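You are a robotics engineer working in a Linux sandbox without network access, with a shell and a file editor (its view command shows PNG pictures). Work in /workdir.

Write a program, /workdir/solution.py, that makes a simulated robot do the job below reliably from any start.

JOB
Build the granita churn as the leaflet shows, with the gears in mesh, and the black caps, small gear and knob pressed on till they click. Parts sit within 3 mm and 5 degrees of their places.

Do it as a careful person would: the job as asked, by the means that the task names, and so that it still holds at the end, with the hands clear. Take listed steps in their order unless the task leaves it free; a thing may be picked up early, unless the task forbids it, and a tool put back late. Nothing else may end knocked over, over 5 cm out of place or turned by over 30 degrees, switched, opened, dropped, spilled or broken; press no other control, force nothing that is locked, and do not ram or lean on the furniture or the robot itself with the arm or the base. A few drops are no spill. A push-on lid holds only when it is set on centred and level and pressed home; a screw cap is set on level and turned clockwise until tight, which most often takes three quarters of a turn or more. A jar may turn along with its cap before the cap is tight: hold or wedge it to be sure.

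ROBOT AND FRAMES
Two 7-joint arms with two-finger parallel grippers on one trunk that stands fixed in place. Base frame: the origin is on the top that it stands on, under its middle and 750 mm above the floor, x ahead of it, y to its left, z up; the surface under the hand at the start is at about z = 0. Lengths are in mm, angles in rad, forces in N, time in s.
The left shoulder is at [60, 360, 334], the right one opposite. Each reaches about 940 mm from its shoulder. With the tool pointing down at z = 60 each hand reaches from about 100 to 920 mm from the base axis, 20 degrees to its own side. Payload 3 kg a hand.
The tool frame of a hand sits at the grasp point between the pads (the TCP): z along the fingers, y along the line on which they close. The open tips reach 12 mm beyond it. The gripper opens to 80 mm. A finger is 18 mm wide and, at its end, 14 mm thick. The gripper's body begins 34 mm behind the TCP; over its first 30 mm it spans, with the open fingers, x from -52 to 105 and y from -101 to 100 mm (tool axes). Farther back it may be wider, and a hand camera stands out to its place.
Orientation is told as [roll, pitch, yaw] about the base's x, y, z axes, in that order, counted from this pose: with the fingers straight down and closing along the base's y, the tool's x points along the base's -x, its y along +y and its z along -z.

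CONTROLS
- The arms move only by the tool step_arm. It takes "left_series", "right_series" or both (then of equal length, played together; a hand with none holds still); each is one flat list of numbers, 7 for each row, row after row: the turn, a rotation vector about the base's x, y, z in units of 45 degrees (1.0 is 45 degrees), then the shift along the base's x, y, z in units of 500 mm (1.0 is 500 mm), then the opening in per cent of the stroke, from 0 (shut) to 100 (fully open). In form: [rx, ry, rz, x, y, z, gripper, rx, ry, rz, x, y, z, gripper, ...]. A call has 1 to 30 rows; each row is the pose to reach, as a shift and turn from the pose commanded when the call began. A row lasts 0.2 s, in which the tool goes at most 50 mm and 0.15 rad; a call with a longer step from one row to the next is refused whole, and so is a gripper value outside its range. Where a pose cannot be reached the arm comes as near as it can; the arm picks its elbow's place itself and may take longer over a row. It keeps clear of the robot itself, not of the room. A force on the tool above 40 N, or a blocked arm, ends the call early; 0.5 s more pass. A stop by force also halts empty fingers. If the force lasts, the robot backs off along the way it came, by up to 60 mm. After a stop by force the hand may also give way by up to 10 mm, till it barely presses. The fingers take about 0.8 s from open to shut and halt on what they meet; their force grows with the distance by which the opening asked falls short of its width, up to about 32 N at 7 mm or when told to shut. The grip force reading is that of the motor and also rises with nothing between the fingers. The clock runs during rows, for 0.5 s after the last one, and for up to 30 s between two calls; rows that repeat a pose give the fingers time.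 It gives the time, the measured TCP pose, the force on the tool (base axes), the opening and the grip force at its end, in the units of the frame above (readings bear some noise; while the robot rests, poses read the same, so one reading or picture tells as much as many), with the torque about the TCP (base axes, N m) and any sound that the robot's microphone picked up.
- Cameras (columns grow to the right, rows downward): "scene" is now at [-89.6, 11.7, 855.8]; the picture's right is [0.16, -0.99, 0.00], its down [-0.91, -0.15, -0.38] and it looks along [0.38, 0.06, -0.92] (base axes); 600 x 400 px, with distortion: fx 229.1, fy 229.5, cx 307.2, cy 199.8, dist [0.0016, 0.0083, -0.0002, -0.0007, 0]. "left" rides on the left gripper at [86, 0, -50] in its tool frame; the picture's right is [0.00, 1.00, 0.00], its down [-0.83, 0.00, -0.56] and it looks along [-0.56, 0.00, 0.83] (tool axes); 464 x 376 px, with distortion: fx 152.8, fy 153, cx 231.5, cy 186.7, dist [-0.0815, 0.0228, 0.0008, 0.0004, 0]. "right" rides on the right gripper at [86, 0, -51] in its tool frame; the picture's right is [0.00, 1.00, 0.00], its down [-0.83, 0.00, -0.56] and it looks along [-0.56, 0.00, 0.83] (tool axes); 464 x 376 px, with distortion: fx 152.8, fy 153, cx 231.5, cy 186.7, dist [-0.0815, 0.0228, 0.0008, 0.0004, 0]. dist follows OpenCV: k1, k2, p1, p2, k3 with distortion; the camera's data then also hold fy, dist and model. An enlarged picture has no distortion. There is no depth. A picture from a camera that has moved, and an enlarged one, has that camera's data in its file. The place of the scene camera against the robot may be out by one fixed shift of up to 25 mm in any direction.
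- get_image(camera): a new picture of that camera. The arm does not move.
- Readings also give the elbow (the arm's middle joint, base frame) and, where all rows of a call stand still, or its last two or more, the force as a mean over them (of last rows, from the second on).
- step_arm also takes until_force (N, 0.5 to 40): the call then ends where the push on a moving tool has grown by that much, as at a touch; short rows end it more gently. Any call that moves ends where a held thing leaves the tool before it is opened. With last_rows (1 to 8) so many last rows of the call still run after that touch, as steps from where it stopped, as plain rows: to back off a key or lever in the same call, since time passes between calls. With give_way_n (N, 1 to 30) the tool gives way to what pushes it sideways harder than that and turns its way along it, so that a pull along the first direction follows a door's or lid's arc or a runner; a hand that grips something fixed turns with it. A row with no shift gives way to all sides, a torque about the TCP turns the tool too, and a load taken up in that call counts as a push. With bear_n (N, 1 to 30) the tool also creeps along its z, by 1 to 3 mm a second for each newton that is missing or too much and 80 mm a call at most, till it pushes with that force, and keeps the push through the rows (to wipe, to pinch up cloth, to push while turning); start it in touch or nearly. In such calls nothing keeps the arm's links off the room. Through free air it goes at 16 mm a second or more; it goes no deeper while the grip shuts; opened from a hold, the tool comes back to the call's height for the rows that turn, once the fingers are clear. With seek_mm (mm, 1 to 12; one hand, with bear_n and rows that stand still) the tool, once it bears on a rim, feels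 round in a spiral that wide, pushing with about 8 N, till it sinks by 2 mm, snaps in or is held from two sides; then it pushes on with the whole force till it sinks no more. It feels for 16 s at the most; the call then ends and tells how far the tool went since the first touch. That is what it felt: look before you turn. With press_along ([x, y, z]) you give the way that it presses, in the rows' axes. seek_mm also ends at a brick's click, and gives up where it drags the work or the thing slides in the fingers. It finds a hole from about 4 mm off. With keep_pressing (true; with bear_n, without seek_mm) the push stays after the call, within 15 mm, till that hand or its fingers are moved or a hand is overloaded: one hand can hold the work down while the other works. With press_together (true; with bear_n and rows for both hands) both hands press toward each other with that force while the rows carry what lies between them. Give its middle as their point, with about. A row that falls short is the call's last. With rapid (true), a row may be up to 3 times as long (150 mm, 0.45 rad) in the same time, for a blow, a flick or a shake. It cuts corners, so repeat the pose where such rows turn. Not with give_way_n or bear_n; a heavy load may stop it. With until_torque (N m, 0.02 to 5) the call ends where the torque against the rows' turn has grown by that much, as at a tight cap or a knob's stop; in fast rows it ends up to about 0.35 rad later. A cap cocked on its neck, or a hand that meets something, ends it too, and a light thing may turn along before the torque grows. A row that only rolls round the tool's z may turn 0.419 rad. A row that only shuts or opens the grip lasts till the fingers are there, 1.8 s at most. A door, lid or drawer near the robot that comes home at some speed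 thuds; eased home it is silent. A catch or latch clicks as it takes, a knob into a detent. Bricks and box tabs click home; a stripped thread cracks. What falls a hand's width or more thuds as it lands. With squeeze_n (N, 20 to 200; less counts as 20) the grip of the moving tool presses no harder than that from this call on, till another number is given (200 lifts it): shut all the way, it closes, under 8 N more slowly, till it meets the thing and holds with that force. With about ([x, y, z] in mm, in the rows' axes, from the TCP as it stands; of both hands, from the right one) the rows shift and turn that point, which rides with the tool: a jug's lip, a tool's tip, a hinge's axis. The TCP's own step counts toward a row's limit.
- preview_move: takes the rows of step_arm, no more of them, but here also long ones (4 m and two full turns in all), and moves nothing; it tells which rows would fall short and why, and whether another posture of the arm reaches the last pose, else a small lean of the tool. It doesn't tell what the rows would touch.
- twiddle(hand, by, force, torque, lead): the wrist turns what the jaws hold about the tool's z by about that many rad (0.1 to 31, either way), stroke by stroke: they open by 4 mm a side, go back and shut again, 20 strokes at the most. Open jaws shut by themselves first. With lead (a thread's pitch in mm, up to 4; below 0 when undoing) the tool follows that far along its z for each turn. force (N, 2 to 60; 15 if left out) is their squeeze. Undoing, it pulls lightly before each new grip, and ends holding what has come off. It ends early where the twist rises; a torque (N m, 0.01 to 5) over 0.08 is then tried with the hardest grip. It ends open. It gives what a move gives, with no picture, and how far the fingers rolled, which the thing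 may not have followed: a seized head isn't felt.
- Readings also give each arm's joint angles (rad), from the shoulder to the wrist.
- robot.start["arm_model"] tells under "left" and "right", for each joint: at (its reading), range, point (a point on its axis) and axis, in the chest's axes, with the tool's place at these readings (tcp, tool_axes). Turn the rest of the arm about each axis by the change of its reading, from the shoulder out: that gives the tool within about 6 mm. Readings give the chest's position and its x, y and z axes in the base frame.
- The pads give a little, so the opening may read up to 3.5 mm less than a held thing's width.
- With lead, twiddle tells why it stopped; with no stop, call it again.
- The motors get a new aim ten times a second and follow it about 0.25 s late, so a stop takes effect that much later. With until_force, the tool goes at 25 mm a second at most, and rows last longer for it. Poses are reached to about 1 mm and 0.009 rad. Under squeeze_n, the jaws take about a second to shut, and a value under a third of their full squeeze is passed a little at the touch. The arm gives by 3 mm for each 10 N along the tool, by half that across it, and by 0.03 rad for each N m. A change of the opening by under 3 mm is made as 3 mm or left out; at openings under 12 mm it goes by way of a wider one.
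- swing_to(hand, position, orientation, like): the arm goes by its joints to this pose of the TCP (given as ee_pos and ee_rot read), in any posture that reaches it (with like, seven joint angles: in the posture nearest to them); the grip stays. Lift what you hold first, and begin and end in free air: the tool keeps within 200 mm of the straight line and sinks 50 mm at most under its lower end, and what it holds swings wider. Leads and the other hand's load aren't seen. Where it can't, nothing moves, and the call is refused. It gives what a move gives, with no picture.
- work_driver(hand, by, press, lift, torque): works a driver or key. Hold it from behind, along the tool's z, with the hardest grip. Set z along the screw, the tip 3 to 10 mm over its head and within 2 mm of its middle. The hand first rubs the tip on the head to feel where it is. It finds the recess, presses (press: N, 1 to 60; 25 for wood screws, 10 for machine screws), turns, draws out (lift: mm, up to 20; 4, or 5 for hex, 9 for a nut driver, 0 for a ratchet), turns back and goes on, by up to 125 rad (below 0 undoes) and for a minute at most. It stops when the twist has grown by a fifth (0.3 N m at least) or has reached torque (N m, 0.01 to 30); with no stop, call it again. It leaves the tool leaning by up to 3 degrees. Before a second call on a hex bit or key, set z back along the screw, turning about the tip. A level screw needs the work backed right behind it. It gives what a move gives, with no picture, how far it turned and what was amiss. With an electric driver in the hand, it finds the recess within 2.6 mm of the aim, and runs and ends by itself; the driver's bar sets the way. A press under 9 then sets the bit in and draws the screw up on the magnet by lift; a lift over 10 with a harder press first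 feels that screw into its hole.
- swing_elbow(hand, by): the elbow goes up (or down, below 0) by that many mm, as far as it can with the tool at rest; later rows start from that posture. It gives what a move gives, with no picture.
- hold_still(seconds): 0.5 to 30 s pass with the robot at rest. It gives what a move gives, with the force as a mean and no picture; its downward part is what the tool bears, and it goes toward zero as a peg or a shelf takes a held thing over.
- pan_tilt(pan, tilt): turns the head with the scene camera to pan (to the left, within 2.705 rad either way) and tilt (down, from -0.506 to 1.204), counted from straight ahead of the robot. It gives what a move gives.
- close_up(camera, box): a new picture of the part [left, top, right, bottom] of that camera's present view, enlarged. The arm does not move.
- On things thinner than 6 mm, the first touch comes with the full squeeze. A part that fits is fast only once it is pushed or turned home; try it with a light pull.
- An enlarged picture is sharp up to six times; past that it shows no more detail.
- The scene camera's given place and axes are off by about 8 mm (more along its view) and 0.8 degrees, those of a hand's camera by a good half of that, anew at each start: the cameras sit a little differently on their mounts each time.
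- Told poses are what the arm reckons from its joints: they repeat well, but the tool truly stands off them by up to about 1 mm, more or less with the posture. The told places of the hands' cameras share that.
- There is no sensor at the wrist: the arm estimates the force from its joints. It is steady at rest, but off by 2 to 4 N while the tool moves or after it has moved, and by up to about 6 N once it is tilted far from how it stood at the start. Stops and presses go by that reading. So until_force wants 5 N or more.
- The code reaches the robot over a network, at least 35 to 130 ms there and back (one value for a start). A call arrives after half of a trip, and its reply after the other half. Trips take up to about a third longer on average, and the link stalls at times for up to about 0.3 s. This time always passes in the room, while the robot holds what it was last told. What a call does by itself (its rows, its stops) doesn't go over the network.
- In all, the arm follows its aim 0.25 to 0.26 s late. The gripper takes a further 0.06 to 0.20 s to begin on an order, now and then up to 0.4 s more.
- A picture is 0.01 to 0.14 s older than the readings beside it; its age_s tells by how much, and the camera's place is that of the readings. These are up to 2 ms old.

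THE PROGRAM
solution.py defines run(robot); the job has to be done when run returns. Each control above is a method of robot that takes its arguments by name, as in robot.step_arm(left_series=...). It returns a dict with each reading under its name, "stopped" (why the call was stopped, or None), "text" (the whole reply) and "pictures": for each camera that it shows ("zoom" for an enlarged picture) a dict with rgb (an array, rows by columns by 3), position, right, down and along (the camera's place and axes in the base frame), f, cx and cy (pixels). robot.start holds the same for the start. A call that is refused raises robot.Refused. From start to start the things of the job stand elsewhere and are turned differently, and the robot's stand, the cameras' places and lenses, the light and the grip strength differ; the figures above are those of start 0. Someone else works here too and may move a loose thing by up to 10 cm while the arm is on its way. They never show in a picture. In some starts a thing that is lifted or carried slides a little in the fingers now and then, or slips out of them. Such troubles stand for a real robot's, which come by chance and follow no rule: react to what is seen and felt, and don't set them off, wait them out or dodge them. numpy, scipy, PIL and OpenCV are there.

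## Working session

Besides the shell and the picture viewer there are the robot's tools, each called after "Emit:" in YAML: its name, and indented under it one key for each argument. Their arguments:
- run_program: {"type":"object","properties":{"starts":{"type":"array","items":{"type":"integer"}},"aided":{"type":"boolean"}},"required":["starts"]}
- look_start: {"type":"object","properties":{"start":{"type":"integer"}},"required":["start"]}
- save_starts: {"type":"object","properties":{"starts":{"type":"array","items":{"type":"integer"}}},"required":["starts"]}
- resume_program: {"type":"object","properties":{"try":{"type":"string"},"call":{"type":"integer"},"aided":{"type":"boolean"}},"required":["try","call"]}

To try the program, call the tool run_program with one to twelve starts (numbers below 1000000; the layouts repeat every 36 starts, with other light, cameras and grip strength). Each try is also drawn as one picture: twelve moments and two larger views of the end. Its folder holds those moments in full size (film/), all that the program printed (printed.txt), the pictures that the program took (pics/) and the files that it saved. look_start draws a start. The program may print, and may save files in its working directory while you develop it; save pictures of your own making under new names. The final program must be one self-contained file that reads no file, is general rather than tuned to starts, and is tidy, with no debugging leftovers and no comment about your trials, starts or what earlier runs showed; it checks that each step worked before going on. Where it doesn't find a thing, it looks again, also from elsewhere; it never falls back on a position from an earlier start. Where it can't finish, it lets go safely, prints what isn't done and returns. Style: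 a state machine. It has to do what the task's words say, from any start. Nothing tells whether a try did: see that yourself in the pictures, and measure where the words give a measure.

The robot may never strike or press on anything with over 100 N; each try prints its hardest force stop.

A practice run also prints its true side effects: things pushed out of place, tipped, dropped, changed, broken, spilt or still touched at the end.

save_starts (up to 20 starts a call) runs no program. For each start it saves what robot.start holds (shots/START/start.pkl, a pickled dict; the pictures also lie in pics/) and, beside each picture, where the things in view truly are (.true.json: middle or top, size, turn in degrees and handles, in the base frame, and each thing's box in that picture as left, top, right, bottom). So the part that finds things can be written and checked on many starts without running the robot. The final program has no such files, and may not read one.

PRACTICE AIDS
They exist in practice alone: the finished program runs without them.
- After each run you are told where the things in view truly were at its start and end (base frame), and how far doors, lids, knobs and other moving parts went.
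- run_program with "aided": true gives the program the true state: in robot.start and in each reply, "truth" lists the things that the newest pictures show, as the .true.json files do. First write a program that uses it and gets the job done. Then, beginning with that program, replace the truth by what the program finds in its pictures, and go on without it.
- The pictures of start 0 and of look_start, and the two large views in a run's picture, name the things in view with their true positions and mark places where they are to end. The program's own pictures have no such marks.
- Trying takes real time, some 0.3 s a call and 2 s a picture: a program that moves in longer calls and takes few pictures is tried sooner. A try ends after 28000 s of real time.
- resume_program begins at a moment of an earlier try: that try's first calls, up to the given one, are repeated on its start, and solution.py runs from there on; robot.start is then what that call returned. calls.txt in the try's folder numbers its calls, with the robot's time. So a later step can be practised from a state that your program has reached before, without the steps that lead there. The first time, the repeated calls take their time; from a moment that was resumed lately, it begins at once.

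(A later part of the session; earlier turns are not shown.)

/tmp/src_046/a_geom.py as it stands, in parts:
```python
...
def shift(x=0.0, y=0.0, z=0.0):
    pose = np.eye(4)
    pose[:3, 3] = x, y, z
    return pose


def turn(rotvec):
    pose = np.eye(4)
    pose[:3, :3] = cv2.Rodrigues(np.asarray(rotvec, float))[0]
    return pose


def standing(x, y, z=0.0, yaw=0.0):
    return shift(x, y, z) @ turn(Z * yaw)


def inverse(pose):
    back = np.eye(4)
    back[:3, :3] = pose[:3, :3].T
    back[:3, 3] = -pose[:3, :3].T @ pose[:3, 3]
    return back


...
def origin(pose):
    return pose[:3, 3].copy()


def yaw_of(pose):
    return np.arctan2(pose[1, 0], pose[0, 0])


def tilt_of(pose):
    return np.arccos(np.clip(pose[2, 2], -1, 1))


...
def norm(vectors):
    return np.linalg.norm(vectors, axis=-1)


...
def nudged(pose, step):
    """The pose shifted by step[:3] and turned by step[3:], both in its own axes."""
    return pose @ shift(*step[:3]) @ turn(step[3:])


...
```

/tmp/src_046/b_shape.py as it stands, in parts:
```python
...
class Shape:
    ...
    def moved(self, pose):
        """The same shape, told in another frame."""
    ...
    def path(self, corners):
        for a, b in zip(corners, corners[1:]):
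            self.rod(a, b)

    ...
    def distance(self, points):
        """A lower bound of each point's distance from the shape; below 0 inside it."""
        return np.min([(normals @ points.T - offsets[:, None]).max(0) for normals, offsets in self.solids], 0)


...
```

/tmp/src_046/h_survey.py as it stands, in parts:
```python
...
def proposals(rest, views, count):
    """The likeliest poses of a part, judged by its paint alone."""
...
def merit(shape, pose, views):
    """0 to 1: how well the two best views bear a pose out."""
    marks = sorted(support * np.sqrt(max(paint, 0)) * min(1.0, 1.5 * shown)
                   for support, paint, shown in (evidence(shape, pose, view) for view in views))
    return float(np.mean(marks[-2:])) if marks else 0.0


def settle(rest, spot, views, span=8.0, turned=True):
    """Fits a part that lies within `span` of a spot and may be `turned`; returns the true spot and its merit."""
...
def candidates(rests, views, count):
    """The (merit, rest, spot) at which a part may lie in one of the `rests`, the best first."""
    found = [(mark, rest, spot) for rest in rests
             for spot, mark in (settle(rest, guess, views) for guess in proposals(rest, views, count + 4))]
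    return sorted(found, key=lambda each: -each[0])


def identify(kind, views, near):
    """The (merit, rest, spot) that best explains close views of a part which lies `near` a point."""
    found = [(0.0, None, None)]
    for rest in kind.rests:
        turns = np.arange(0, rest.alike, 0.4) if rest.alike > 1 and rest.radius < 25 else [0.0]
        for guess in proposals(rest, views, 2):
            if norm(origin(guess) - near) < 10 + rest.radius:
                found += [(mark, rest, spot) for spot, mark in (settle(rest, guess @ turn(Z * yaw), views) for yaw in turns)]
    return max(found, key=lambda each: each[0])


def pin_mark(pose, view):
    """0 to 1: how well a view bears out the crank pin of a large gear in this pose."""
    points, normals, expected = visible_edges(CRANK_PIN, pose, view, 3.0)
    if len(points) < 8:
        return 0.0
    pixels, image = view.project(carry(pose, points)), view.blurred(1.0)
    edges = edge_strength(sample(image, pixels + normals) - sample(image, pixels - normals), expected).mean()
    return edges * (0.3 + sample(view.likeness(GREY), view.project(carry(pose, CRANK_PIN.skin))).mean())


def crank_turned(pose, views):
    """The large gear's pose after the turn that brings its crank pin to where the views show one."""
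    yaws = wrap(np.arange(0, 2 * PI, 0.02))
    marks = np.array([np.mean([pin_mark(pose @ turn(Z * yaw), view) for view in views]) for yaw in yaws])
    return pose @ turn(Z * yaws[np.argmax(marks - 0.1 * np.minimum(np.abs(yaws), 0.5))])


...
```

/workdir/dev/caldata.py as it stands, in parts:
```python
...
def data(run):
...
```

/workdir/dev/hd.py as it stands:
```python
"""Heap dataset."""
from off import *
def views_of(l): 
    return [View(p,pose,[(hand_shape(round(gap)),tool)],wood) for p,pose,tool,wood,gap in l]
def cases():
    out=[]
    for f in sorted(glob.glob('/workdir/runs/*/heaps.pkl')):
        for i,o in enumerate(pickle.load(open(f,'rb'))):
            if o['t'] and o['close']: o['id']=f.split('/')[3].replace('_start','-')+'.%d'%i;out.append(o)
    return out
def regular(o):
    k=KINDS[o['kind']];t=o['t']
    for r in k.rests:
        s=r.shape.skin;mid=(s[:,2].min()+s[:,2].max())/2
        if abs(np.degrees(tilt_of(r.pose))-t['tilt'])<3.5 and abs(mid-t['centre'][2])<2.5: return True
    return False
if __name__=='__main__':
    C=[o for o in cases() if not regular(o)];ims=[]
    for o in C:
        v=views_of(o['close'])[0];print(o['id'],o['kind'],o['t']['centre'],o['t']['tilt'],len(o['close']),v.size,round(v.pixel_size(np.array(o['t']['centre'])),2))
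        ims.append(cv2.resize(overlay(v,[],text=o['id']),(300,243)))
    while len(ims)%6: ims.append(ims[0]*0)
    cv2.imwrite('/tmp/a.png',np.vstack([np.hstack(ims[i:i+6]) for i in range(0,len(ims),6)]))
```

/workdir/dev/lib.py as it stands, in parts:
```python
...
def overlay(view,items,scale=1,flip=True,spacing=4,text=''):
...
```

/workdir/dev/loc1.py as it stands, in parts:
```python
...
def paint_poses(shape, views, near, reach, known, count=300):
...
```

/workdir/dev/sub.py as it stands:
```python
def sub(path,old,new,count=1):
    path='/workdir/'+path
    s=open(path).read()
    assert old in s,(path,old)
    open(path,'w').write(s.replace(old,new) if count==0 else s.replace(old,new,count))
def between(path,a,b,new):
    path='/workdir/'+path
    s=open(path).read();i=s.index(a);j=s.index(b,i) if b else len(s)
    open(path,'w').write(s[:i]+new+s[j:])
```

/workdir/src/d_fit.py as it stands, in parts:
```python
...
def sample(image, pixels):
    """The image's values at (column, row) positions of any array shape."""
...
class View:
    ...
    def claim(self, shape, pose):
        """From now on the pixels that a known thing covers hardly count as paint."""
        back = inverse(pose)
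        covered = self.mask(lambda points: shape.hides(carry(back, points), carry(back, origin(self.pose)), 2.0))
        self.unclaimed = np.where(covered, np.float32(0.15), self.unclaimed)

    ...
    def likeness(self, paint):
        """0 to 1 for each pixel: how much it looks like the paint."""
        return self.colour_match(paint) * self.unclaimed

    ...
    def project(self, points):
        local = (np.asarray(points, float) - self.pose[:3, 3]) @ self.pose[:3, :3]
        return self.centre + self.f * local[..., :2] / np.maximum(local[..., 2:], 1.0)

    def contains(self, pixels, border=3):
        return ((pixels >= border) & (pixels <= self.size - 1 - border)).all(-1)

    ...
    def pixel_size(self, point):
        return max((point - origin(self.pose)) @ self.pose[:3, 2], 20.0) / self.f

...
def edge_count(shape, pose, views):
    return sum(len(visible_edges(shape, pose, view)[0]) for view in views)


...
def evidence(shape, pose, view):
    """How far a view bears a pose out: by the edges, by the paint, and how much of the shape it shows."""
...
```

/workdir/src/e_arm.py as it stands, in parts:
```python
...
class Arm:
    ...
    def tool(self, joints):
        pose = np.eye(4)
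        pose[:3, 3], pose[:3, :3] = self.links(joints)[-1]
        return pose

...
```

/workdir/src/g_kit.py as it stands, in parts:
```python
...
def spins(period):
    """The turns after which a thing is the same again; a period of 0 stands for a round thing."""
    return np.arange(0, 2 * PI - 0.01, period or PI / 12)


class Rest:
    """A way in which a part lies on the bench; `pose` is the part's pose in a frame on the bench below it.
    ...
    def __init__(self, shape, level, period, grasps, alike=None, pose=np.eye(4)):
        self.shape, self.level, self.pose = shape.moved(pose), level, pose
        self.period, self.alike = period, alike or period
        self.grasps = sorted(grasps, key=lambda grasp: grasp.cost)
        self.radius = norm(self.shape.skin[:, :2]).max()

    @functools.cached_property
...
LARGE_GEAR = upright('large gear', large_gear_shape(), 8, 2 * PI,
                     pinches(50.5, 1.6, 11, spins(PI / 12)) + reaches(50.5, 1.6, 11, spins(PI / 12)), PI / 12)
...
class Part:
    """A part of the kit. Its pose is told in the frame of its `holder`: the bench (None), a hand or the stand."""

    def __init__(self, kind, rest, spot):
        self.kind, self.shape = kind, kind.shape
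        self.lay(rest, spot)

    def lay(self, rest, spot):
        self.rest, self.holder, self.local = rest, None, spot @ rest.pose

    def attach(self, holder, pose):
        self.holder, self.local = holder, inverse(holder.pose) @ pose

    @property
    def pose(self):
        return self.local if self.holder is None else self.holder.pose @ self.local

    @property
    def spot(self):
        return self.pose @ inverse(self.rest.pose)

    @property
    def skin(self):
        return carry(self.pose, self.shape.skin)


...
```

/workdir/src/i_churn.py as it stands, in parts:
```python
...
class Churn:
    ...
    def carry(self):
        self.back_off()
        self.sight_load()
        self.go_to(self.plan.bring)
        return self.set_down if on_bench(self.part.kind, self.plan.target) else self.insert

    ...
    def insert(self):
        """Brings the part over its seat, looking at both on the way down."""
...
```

```bash
cd /workdir && python3 - <<'EOF'
import sys;sys.path.insert(0,'dev')
from sub import *
sub('src/h_survey.py','''def pin_mark(''','''def paint_poses(shape, views, near, reach):
    """A dozen poses, of any tilt and within `reach` of a point, that fill the space where all views show the paint.

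    The shape's origin is in its middle. Many random poses each climb to a better one.
    """
    dice, count, radius = np.random.default_rng(0), 400, norm(shape.skin).max()
    pitch, low = max(min(5, radius / 10), reach / 45, 2), np.r_[near[:2] - reach - radius, 0]
    across, up = np.arange(0, 2 * (reach + radius), pitch), np.arange(0, 200, pitch)
    cells = low + np.stack(np.meshgrid(across, across, up, indexing='ij'), -1)
    shares = [np.where(view.contains(pixels), sample(cv2.blur(view.likeness(shape.paint), (5, 5)), pixels), 0.5)
              for view in views for pixels in [view.project(cells)]]
    filled = ndimage.gaussian_filter(np.prod(shares, 0) ** (1.5 / len(views)), 0.7)
    cloud = dice.uniform(-1, 1, (6000, 3)) * (shape.skin.max(0) + 18)
    apart = cKDTree(shape.skin).query(cloud)[0] * np.sign(shape.distance(cloud))
    inner, outer = dice.choice(shape.skin, 70), cloud[(min(6, radius / 4) < apart) & (apart < min(18, 0.7 * radius))][:90]

    def score(turns, places):
        within, around = (points @ turns.transpose(0, 2, 1) + places[:, None] for points in (inner, outer))
        paint = [ndimage.map_coordinates(filled, (points - low).T / pitch, order=1).mean(0) for points in (within, around)]
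        return paint[0] - 0.6 * paint[1] + np.minimum(within[..., 2].min(1), 0) / 30

    odds = ndimage.gaussian_filter(filled, radius / 3 / pitch).ravel().astype(float) ** 3 + 1e-12
    places = dice.choice(cells.reshape(-1, 3), count, p=odds / odds.sum())
    turns, marks = Rotation.from_quat(dice.normal(size=(count, 4))).as_matrix(), np.full(count, -np.inf)
    for size in np.geomspace(0.5, 0.04, 70):
        new_turns = Rotation.from_rotvec(dice.normal(0, size, (count, 3))).as_matrix() @ turns
        new_places = places + dice.normal(0, size * radius / 2, (count, 3))
        better = (new_marks := score(new_turns, new_places)) > marks
        turns[better], places[better], marks[better] = new_turns[better], new_places[better], new_marks[better]
    poses, skins = [], []
    for index in marks.argsort()[::-1]:
        pose = shift(*places[index])
        pose[:3, :3] = turns[index]
        if len(poses) < 12 and all(skin.query(carry(pose, inner))[0].max() > radius / 7 + 2 for skin in skins):
            poses.append(pose)
            skins.append(cKDTree(carry(pose, shape.skin)))
    return poses


def locate(kind, views, near, reach):
    """The (merit, rest, spot) of a part that lies anyhow within `reach` of a point, perhaps propped on other things."""
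    whole = kind.rests[-1].shape.moved(inverse(kind.rests[-1].pose))
    middle = shift(z=whole.skin[:, 2].max() / 2)
    shape, dice = whole.moved(inverse(middle)), np.random.default_rng(0)
    radius, flips = norm(shape.skin).max(), [turn(axis * PI) for axis in (0 * Z, X, Y, Z)]
    freedom = np.repeat([radius / 3, 0.4], 3)
    widest = max(4, radius / 6 / np.mean([view.pixel_size(near) for view in views]))

    def refined(start, reaches=np.geomspace(widest, 2, 6).round()):
        pose = fit(shape, start, views, freedom, reaches)[0]
        return merit(shape, pose, views), pose

    found = [refined(pose @ flip) for pose in paint_poses(shape, views, near, reach) for flip in flips[:2]]
    for attempt in range(60):
        found.sort(key=lambda each: -each[0])
        if attempt % 12 > 8:
            found.append(refined(found[0][1] @ flips[attempt % 12 - 8], (4, 3, 2, 2)))
        elif found[0][0] < 0.9:
            found.append(refined(nudged(found[attempt % 3][1], dice.normal(size=6) * freedom / dice.uniform(2, 6))))
    mark, pose = max(found, key=lambda each: each[0])
    return mark, whole, pose @ inverse(middle)


def pin_mark(''')
EOF
cat > dev/loc2.py <<'EOF'
from hd import *
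lib.fit=debug._fit;lib.settle=debug._settle;lib.candidates=debug._cand;lib.identify=debug._id
if __name__=='__main__':
    which=sys.argv[1];sel=[a for a in sys.argv[2:] if a!='reg']
    C=[o for o in cases() if regular(o)==('reg' in sys.argv) and (not sel or o['kind'] in sel or o['id'] in sel)];ims=[]
    for o in C:
        k=KINDS[o['kind']];views=views_of(o[which]);t=time.time()
        c=np.array(o['t']['centre']);near,reach=(c+(12,-10,0),35) if which=='close' else (o['was']*(1,1,0),190)
        if not views: continue
        for n,p in o['parts']:
            if KINDS[n].shape.paint[:1]==k.shape.paint[:1] and (n=='stand' or merit(KINDS[n].shape,p,views)>.3):
                for v in views: v.claim(KINDS[n].shape,p)
        m,shape,T=lib.locate(k,views,near,reach);mid=carry(T,(shape.skin.min(0)+shape.skin.max(0))/2)
        print(o['id'],o['kind'],'merit %.2f'%m,'err',norm(mid-c).round(1),'tilt',round(np.degrees(tilt_of(T))),o['t']['tilt'],'away',round(norm((c-near)[:2])),'%.1fs'%(time.time()-t),flush=True)
        ims.append(cv2.resize(overlay(views[0],[(shape,T)],text=o['id']),(300,243)))
    while len(ims)%6: ims.append(ims[0]*0)
    cv2.imwrite('/tmp/%s.png'%which,np.vstack([np.hstack(ims[i:i+6]) for i in range(0,len(ims),6)]))
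EOF
cd dev && (timeout 560 python3 loc2.py seek > /tmp/l_seek.txt 2>&1 & timeout 560 python3 loc2.py close; wait; cat /tmp/l_seek.txt)
```

```text
048-182.0 cap merit 0.83 err 0.6 tilt 4 3 away 16 3.1s
048-182.2 bridge merit 0.12 err 129.2 tilt 83 127 away 16 3.8s
048-182.5 chiller pack merit 0.72 err 4.8 tilt 90 90 away 16 7.1s
048-182.7 chiller pack merit 0.84 err 1.0 tilt 2 2 away 16 6.8s
048-182.9 can merit 0.49 err 48.9 tilt 92 48 away 16 4.4s
048-186.3 can merit 0.79 err 1.5 tilt 52 51 away 16 4.7s
048-188.0 lid merit 0.59 err 1.6 tilt 179 180 away 16 5.4s
048-188.8 can merit 0.43 err 44.9 tilt 91 52 away 16 4.6s
048-189.1 large gear merit 0.77 err 13.9 tilt 20 160 away 16 11.1s
048-189.2 lid merit 0.70 err 1.1 tilt 179 180 away 16 3.0s
048-189.3 small gear merit 0.84 err 0.7 tilt 123 121 away 16 6.4s
048-189.4 bridge merit 0.01 err 203.9 tilt 93 127 away 16 2.1s
048-189.5 paddle merit 0.31 err 120.9 tilt 22 57 away 16 5.0s
048-189.7 chiller pack merit 0.86 err 2.0 tilt 0 0 away 16 6.9s
048-189.8 can merit 0.94 err 0.4 tilt 164 16 away 16 2.9s
048-192.0 bridge merit 0.00 err 195.0 tilt 173 90 away 16 1.1s
048-192.1 large gear merit 0.84 err 13.8 tilt 123 59 away 16 9.5s
048-192.4 chiller pack merit 0.84 err 0.6 tilt 89 90 away 16 6.6s
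048-192.5 chiller pack merit 0.84 err 0.9 tilt 100 100 away 16 4.4s
048-194.1 lid merit 0.93 err 1.6 tilt 10 10 away 16 3.5s
048-194.5 chiller pack merit 0.85 err 0.8 tilt 90 90 away 16 7.8s
048-196.2 lid merit 0.61 err 0.3 tilt 180 180 away 16 5.6s
048-196.5 chiller pack merit 0.95 err 0.6 tilt 165 15 away 16 3.6s
048-196.6 can merit 0.83 err 0.9 tilt 178 2 away 16 5.3s
048-182.0 cap merit 0.24 err 211.0 tilt 98 3 away 1 1.6s
048-182.2 bridge merit 0.00 err 336.2 tilt 85 127 away 23 1.5s
048-182.5 chiller pack merit 0.92 err 0.8 tilt 91 90 away 51 2.7s
048-182.7 chiller pack merit 0.56 err 159.3 tilt 71 2 away 5 5.1s
048-182.9 can merit 0.85 err 1.3 tilt 132 48 away 57 4.0s
048-186.3 can merit 0.84 err 0.4 tilt 128 51 away 52 3.8s
048-188.0 lid merit 0.91 err 1.7 tilt 176 180 away 97 1.9s
048-188.8 can merit 0.85 err 0.5 tilt 128 52 away 38 3.9s
048-189.1 large gear merit 0.95 err 1.6 tilt 157 160 away 48 3.4s
048-189.2 lid merit 0.91 err 2.1 tilt 177 180 away 167 1.7s
048-189.3 small gear merit 0.77 err 3.4 tilt 61 121 away 142 3.7s
048-189.4 bridge merit 0.12 err 292.2 tilt 50 127 away 27 2.5s
048-189.5 paddle merit 0.47 err 32.1 tilt 44 57 away 87 4.8s
048-189.7 chiller pack merit 0.60 err 169.4 tilt 43 0 away 1 5.0s
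048-189.8 can merit 0.58 err 175.1 tilt 88 16 away 10 3.5s
048-192.0 bridge merit 0.00 err 280.7 tilt 94 90 away 70 0.9s
048-192.1 large gear merit 0.93 err 14.7 tilt 120 59 away 65 4.4s
048-192.4 chiller pack merit 0.69 err 1.2 tilt 106 90 away 83 5.2s
048-192.5 chiller pack merit 0.91 err 1.2 tilt 100 100 away 73 2.5s
048-194.1 lid merit 0.37 err 163.5 tilt 93 10 away 4 3.2s
048-194.5 chiller pack merit 0.89 err 196.0 tilt 89 90 away 253 5.1s
048-196.2 lid merit 0.86 err 1.1 tilt 177 180 away 45 3.3s
048-196.5 chiller pack merit 0.67 err 18.4 tilt 105 15 away 12 4.4s
048-196.6 can merit 0.82 err 0.4 tilt 2 2 away 3 4.3s
```

```bash
cd /workdir && python3 - <<'EOF'
import sys;sys.path.insert(0,'dev')
from sub import *
between('src/h_survey.py','''    shares = [np.where(view.contains(pixels)''','''    cloud = dice''','''    filled, seen = np.ones(cells.shape[:3]), 0
    for view in views:
        pixels = view.project(cells)
        filled *= np.where(view.contains(pixels), sample(cv2.blur(view.likeness(shape.paint), (5, 5)), pixels), 0.5)
        seen = seen + view.contains(pixels)
    filled = ndimage.gaussian_filter(filled ** (1.5 / len(views)) * (seen > 1), 0.7)
''')
between('src/h_survey.py','''    def refined(start''','''def pin_mark(''','''    def refined(start, reaches=np.geomspace(widest, 2, 6).round()):
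        pose = fit(shape, start, views, freedom, reaches)[0]
        return merit(shape, pose, views), pose

    def edges_found(pose):
        return sum((evidence(shape, pose, view)[0] - 0.4) * edge_count(shape, pose, [view]) for view in views)

    found = [refined(pose @ flip) for pose in paint_poses(shape, views, near, reach) for flip in flips[:2]]
    for attempt in range(45):
        found.sort(key=lambda each: -each[0])
        found.append(refined(nudged(found[attempt % 3][1], dice.normal(size=6) * freedom / dice.uniform(2, 6))))
    best = max(found, key=lambda each: each[0])[1]
    mark, pose = max((refined(best @ flip, (4, 3, 2, 2)) for flip in flips), key=lambda each: edges_found(each[1]))
    return mark, whole, pose @ inverse(middle)


''')
EOF
cd dev && (timeout 560 python3 loc2.py seek > /tmp/l_seek.txt 2>&1 & timeout 560 python3 loc2.py close > /tmp/l_close.txt; wait; paste /tmp/l_close.txt /tmp/l_seek.txt | sed 's/048-//g; s/chiller //g')
```

```text
182.0 cap merit 0.83 err 0.7 tilt 4 3 away 16 3.4s	182.0 cap merit 0.85 err 1.0 tilt 4 3 away 1 3.3s
182.2 bridge merit 0.73 err 0.5 tilt 128 127 away 16 6.4s	182.2 bridge merit 0.95 err 0.4 tilt 128 127 away 23 5.1s
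182.5 pack merit 0.91 err 0.6 tilt 90 90 away 16 7.8s	182.5 pack merit 0.92 err 0.8 tilt 91 90 away 51 5.5s
182.7 pack merit 0.82 err 1.0 tilt 2 2 away 16 7.2s	182.7 pack merit 0.53 err 154.1 tilt 140 2 away 5 5.6s
182.9 can merit 0.75 err 1.0 tilt 48 48 away 16 5.0s	182.9 can merit 0.54 err 6.9 tilt 119 48 away 57 4.5s
186.3 can merit 0.38 err 49.7 tilt 174 51 away 16 4.3s	186.3 can merit 0.83 err 0.3 tilt 51 51 away 52 4.3s
188.0 lid merit 0.59 err 1.6 tilt 179 180 away 16 5.8s	188.0 lid merit 0.89 err 2.0 tilt 177 180 away 97 3.2s
188.8 can merit 0.40 err 47.7 tilt 87 52 away 16 4.4s	188.8 can merit 0.83 err 0.3 tilt 52 52 away 38 4.0s
189.1 large gear merit 0.76 err 13.9 tilt 20 160 away 16 11.1s	189.1 large gear merit 0.92 err 1.5 tilt 157 160 away 48 7.3s
189.2 lid merit 0.71 err 1.1 tilt 179 180 away 16 3.3s	189.2 lid merit 0.90 err 2.1 tilt 177 180 away 167 3.1s
189.3 small gear merit 0.85 err 0.7 tilt 123 121 away 16 6.2s	189.3 small gear merit 0.97 err 1.3 tilt 121 121 away 142 4.7s
189.4 bridge merit 0.86 err 0.5 tilt 128 127 away 16 5.1s	189.4 bridge merit 0.85 err 0.5 tilt 130 127 away 27 4.6s
189.5 paddle merit 0.37 err 72.1 tilt 12 57 away 16 5.2s	189.5 paddle merit 0.40 err 75.7 tilt 99 57 away 87 4.4s
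189.7 pack merit 0.83 err 2.2 tilt 0 0 away 16 6.9s	189.7 pack merit 0.60 err 193.2 tilt 134 0 away 1 4.6s
189.8 can merit 0.93 err 0.1 tilt 16 16 away 16 4.9s	189.8 can merit 0.92 err 0.5 tilt 16 16 away 10 3.8s
192.0 bridge merit 0.68 err 3.9 tilt 80 90 away 16 5.4s	192.0 bridge merit 0.73 err 11.8 tilt 109 90 away 70 4.7s
192.1 large gear merit 0.85 err 14.1 tilt 121 59 away 16 9.1s	192.1 large gear merit 0.90 err 14.7 tilt 119 59 away 65 7.2s
192.4 pack merit 0.84 err 0.6 tilt 89 90 away 16 6.7s	192.4 pack merit 0.91 err 0.4 tilt 90 90 away 83 5.2s
192.5 pack merit 0.84 err 1.0 tilt 100 100 away 16 4.9s	192.5 pack merit 0.91 err 1.2 tilt 100 100 away 73 5.2s
194.1 lid merit 0.93 err 1.6 tilt 10 10 away 16 4.8s	194.1 lid merit 0.38 err 188.0 tilt 139 10 away 4 3.2s
194.5 pack merit 0.85 err 0.8 tilt 90 90 away 16 7.2s	194.5 pack merit 0.89 err 196.0 tilt 89 90 away 253 4.9s
196.2 lid merit 0.61 err 0.3 tilt 180 180 away 16 5.3s	196.2 lid merit 0.86 err 1.2 tilt 177 180 away 45 3.1s
196.5 pack merit 0.94 err 0.7 tilt 15 15 away 16 6.5s	196.5 pack merit 0.87 err 2.0 tilt 15 15 away 12 4.8s
196.6 can merit 0.83 err 0.5 tilt 2 2 away 16 4.5s	196.6 can merit 0.82 err 0.4 tilt 2 2 away 3 4.4s
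```

View /tmp/close.png

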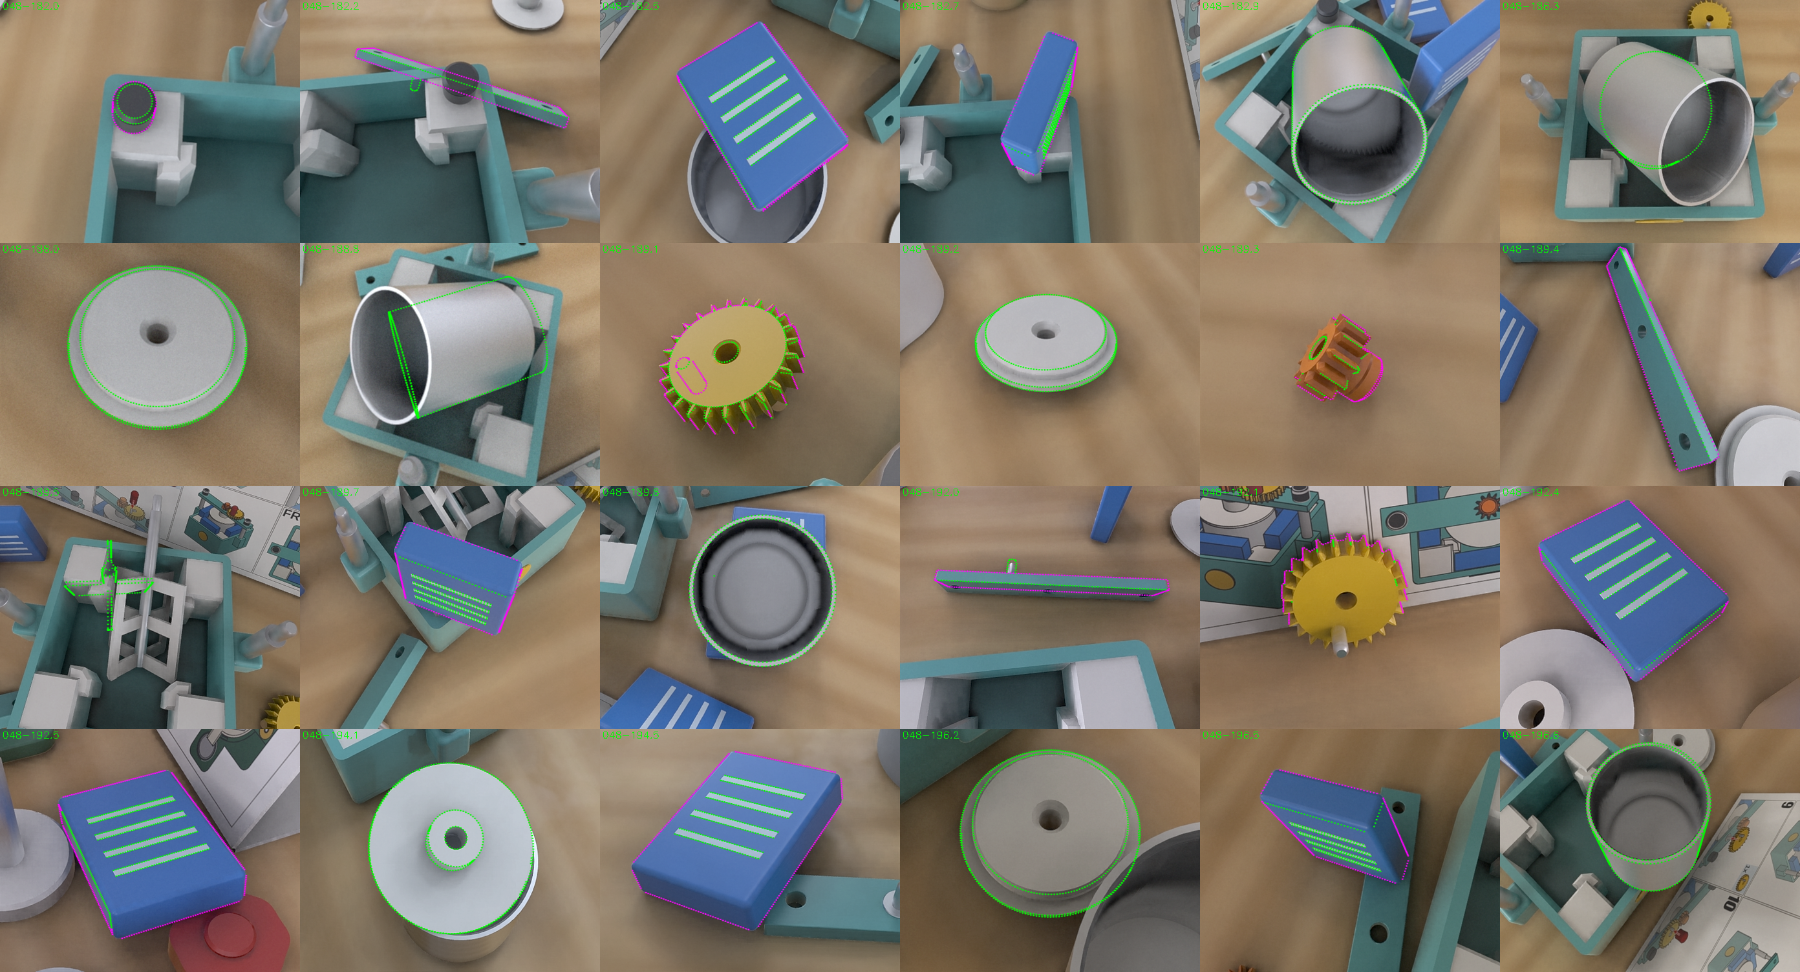

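```bash
cd /workdir && python3 - <<'EOF'
import sys;sys.path.insert(0,'dev')
from sub import *
# --- kit
sub('src/g_kit.py','''        self.radius = norm(self.shape.skin[:, :2]).max()
''','''        self.radius, self.plain = norm(self.shape.skin[:, :2]).max(), self

    def propped(self, tilt):
        """The same rest, tilted and lifted by other things; its `plain` rest is this one."""
        grasps = [grasp._replace(pose=tool, cost=grasp.cost + 1 + tool[2, 2], entry=max(grasp.entry, 25) * bool(grasp.width))
                  for grasp, yaw in itertools.product(self.grasps, spins(self.period))
                  if not grasp.skew and (tool := tilt @ turn(Z * yaw) @ grasp.pose)[2, 2] < -0.4]
        rest = Rest(self.shape.moved(inverse(self.pose)), self.level, 2 * PI, grasps, pose=tilt @ self.pose)
        rest.plain = self
        return rest
''')
sub('src/g_kit.py','''    @property
    def skin(self):
        return carry(self.pose, self.shape.skin)
''','''    @property
    def skin(self):
        return carry(self.pose, self.shape.skin)

    @property
    def propped(self):
        return self.rest is not self.rest.plain
''')
# --- survey
between('src/h_survey.py','''def identify(''','''def paint_poses(''','')
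between('src/h_survey.py','''def locate(''','''def pin_mark(''','''def locate(kind, views, near, reach, guesses=()):
    """The merit and the pose of a part that lies anyhow within `reach` of a point; `guesses` are more poses to try."""
    last, dice = kind.rests[-1], np.random.default_rng(0)
    middle = shift(z=kind.shape.skin[:, 2].max() / 2)
    shape, flips = last.shape.moved(inverse(last.pose @ middle)), [turn(axis * PI) for axis in (0 * Z, X, Y, Z)]
    freedom = np.repeat([norm(shape.skin).max() / 3, 0.4], 3)
    widest = max(4, freedom[0] / 2 / np.mean([view.pixel_size(near) for view in views]))

    def refined(start, first_reach=widest):
        pose = fit(shape, start, views, freedom, np.geomspace(first_reach, 2, 6).round())[0]
        return merit(shape, pose, views), pose

    def edges_found(pose):
        return sum((evidence(shape, pose, view)[0] - 0.4) * edge_count(shape, pose, [view]) for view in views)

    starts = [guess @ middle for guess in guesses] + paint_poses(shape, views, near, reach)
    found = [refined(start @ flip) for start in starts for flip in flips[:2]]
    for attempt in range(45):
        found.sort(key=lambda each: -each[0])
        found.append(refined(nudged(found[attempt % 3][1], dice.normal(size=6) * freedom / dice.uniform(2, 6))))
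    starts = [max(found, key=lambda each: each[0])[1] @ flip for flip in flips]
    if kind is LARGE_GEAR:
        starts = [crank_turned(start @ inverse(middle), views) @ middle for start in starts]
    mark, pose = max((refined(start, 4) for start in starts), key=lambda each: edges_found(each[1]))
    return mark, pose @ inverse(middle)


def anyhow(kind, views, near, reach, guesses=()):
    """What locate() finds, as (merit, rest, spot); so free a fit has to earn more merit."""
    mark, pose = locate(kind, views, near, reach, guesses)
    frames = [(rest, pose @ turn(Z * yaw) @ inverse(rest.pose))
              for rest in kind.rests for yaw in spins(kind.period or PI / 90)]
    rest, frame = min(frames, key=lambda each: tilt_of(each[1]))
    spot = standing(*origin(frame)[:2], 0, yaw_of(frame))
    if np.abs(carry(frame, rest.shape.skin) - carry(spot, rest.shape.skin)).max() > 3:
        return mark - 0.1, rest.propped(inverse(spot) @ frame), spot
    spot, mark = settle(rest, spot, views, 3)
    return mark, rest, spot


def identify(lead, views):
    """The (merit, rest, spot) that best explains close views of what was taken for the part `lead`."""
    kind, near, found = lead.kind, lead.skin.mean(0), [(0.0, None, None)]
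    for rest in kind.rests:
        turns = np.arange(0, rest.alike, 0.4) if rest.alike > 1 and rest.radius < 25 else [0.0]
        for guess in proposals(rest, views, 2):
            if norm((origin(guess) - near)[:2]) < 10 + rest.radius:
                found += [(mark, rest, spot) for spot, mark in (settle(rest, guess @ turn(Z * yaw), views) for yaw in turns)]
    if len(views) > 1 and max(each[0] for each in found) < 0.75:
        found.append(anyhow(kind, views, near, 35, [lead.pose]))
    return max(found, key=lambda each: each[0])


''')
EOF
cat > dev/loc3.py <<'EOF'
"""seek + inspect offline on the heap data."""
from hd import *
lib.fit=debug._fit;lib.settle=debug._settle;lib.candidates=debug._cand;lib.identify=debug._id
sel=[a for a in sys.argv[1:] if a!='reg']
for o in [o for o in cases() if regular(o)==('reg' in sys.argv) and (not sel or o['kind'] in sel or o['id'] in sel)]:
    k=KINDS[o['kind']];far,views=views_of(o['seek']),views_of(o['close']);t=time.time();c=np.array(o['t']['centre'])
    if len(far)<2: continue
    for vs in (far,views):
      for n,p in o['parts']:
        if KINDS[n].shape.paint[:1]==k.shape.paint[:1] and (n=='stand' or merit(KINDS[n].shape,p,vs)>.3):
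            for v in vs: v.claim(KINDS[n].shape,p)
    err=lambda p:norm(carry(p.pose,(p.shape.skin.min(0)+p.shape.skin.max(0))/2)-c)
    finds=lib.candidates(k.rests,far,3)
    if not finds or finds[0][0]<.75: finds.append(anyhow(k,far,o['was']*(1,1,0),190))
    finds=sorted([(m,Part(k,r,s)) for m,r,s in finds if m>LIKELY],key=lambda e:-e[0])
    rank=next((i for i,(m,p) in enumerate(finds) if err(p)<45),None)
    txt='%s %s lead %s/%d %s'%(o['id'][4:],o['kind'][-6:],rank,len(finds),'%.2f'%finds[rank][0] if rank is not None else '')
    lead=finds[rank][1] if rank is not None else Part(k,k.rests[0],standing(*c[:2]))
    m,r,s=lib.identify(lead,views)
    if r: p=Part(k,r,s);txt+=' | %.2f rest %d %s err %.1f tilt %d/%d grasps %d'%(m,k.rests.index(r.plain),'PROP' if p.propped else '',err(p),round(np.degrees(tilt_of(p.pose))),o['t']['tilt'],len(r.grasps))
    print(txt,'%.0fs'%(time.time()-t),flush=True)
EOF
cd dev && (timeout 570 python3 loc3.py reg > /tmp/l_seek.txt 2>&1 & timeout 570 python3 loc3.py; wait; echo; cat /tmp/l_seek.txt)
```

```text
182.0 cap lead None/13  | 0.73 rest 0 PROP err 0.6 tilt 4/3 grasps 1944 4s
182.2 bridge lead 0/5 0.84 | 0.63 rest 0 PROP err 0.5 tilt 128/127 grasps 0 11s
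182.5 r pack lead 0/4 0.82 | 0.81 rest 1 PROP err 0.6 tilt 90/90 grasps 239 16s
182.7 r pack lead None/7  | 0.74 rest 0 PROP err 1.0 tilt 2/2 grasps 160 10s
182.9 can lead 0/2 0.44 | 0.35 rest 1  err 66.5 tilt 90/48 grasps 154 10s
186.3 can lead 0/2 0.74 | 0.69 rest 1 PROP err 1.5 tilt 52/51 grasps 139 10s
188.0 lid lead 0/5 0.79 | 0.49 rest 0 PROP err 1.6 tilt 179/180 grasps 0 9s
188.8 can lead 0/3 0.73 | 0.65 rest 1 PROP err 0.7 tilt 52/52 grasps 139 11s
189.1 e gear lead 0/2 0.83 | 0.76 rest 0 PROP err 0.4 tilt 160/160 grasps 0 24s
189.2 lid lead 0/4 0.80 | 0.52 rest 0 PROP err 9.9 tilt 0/180 grasps 2088 7s
189.3 l gear lead 0/5 0.86 | 0.74 rest 1 PROP err 0.7 tilt 123/121 grasps 73 15s
189.4 bridge lead 0/4 0.74 | 0.76 rest 0 PROP err 0.5 tilt 128/127 grasps 0 11s
189.5 paddle lead 1/11 0.38 | 0.23 rest 0 PROP err 24.3 tilt 17/57 grasps 96 12s
189.7 r pack lead None/13  | 0.74 rest 0 PROP err 2.2 tilt 0/0 grasps 160 10s
189.8 can lead 0/8 0.82 | 0.83 rest 0 PROP err 0.1 tilt 16/16 grasps 576 10s
192.0 bridge lead 0/2 0.63 | 0.56 rest 0 PROP err 2.9 tilt 84/90 grasps 17 11s
192.1 e gear lead 0/2 0.80 | 0.51 rest 0 PROP err 13.3 tilt 123/59 grasps 0 22s
192.4 r pack lead 0/3 0.80 | 0.74 rest 1 PROP err 0.6 tilt 89/90 grasps 239 10s
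192.5 r pack lead 0/13 0.81 | 0.74 rest 1 PROP err 1.0 tilt 100/100 grasps 239 12s
194.1 lid lead None/4  | 0.12 rest 0  err 103.1 tilt 0/10 grasps 87 7s
194.5 r pack lead 1/12 0.74 | 0.75 rest 1 PROP err 0.8 tilt 90/90 grasps 239 10s
196.2 lid lead 0/3 0.76 | 0.51 rest 0 PROP err 0.3 tilt 180/180 grasps 0 8s
196.5 r pack lead 2/10 0.58 | 0.84 rest 0 PROP err 0.7 tilt 15/15 grasps 155 9s
196.6 can lead 0/5 0.72 | 0.73 rest 0 PROP err 0.5 tilt 2/2 grasps 576 9s

182.1 l gear lead 0/3 0.82 | 0.79 rest 0  err 0.2 tilt 0/0 grasps 84 7s
182.3 lid lead 0/2 0.94 | 0.84 rest 0  err 0.8 tilt 0/0 grasps 87 0s
182.4 paddle lead 0/7 0.83 | 0.81 rest 1  err 1.1 tilt 90/90 grasps 69 2s
182.6 r pack lead 0/11 0.89 | 0.83 rest 1  err 0.7 tilt 90/90 grasps 239 4s
182.8 r pack lead 0/8 0.80 | 0.66 rest 0  err 0.8 tilt 0/0 grasps 204 11s
186.0 lid lead 0/2 0.96 | 0.90 rest 0  err 0.5 tilt 0/0 grasps 87 0s
186.1 paddle lead 0/6 0.73 | 0.79 rest 1  err 0.9 tilt 90/90 grasps 69 11s
186.2 r pack lead 0/6 0.91 | 0.90 rest 1  err 1.1 tilt 90/90 grasps 239 5s
186.4 r pack lead 0/10 0.91 | 0.89 rest 1  err 0.5 tilt 90/90 grasps 239 4s
186.5 r pack lead 1/11 0.92 | 0.89 rest 1  err 0.3 tilt 90/90 grasps 239 4s
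188.1 e gear lead 0/1 0.82 | 0.78 rest 0  err 1.0 tilt 0/0 grasps 576 1s
188.2 cap lead 0/8 0.82 | 0.72 rest 0  err 0.9 tilt 0/0 grasps 81 5s
188.3 paddle lead 0/6 0.83 | 0.81 rest 1  err 1.2 tilt 90/90 grasps 69 2s
188.4 r pack lead 0/6 0.85 | 0.84 rest 1  err 1.3 tilt 90/90 grasps 239 4s
188.5 r pack lead 0/9 0.88 | 0.75 rest 1  err 1.4 tilt 90/90 grasps 239 4s
188.6 r pack lead 2/15 0.83 | 0.85 rest 1  err 0.7 tilt 90/90 grasps 239 5s
188.7 r pack lead 1/12 0.85 | 0.77 rest 2  err 1.7 tilt 90/90 grasps 234 5s
189.0 cap lead 0/4 0.69 | 0.40 rest 1  err 0.8 tilt 90/89 grasps 90 7s
189.6 r pack lead 0/12 0.79 | 0.85 rest 0  err 43.9 tilt 0/90 grasps 204 4s
192.2 cap lead 0/11 0.93 | 0.56 rest 0  err 1.0 tilt 0/0 grasps 81 3s
192.3 paddle lead 0/5 0.90 | 0.82 rest 1  err 0.8 tilt 90/90 grasps 69 2s
192.6 r pack lead 0/6 0.76 | 0.75 rest 2  err 3.0 tilt 90/90 grasps 234 4s
192.7 r pack lead 0/13 0.78 | 0.86 rest 1  err 0.4 tilt 90/90 grasps 239 4s
192.8 can lead 0/6 0.89 | 0.83 rest 0  err 0.7 tilt 0/0 grasps 24 2s
194.0 cap lead 0/12 0.82 | 0.68 rest 1  err 0.7 tilt 90/90 grasps 90 5s
194.2 e gear lead 0/1 0.92 | 0.77 rest 0  err 0.8 tilt 0/0 grasps 576 2s
194.3 r pack lead 0/5 0.89 | 0.91 rest 1  err 0.6 tilt 90/90 grasps 239 4s
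194.4 r pack lead 0/8 0.94 | 0.87 rest 1  err 1.3 tilt 90/90 grasps 239 4s
196.0 cap lead 0/20 0.66 | 0.59 rest 2  err 2.1 tilt 180/180 grasps 13 7s
196.1 bridge lead 0/5 0.91 | 0.82 rest 0  err 1.5 tilt 0/0 grasps 222 2s
196.3 paddle lead 0/7 0.85 | 0.83 rest 1  err 0.7 tilt 90/90 grasps 69 2s
196.4 r pack lead 0/5 0.91 | 0.89 rest 1  err 1.4 tilt 90/90 grasps 239 5s
```

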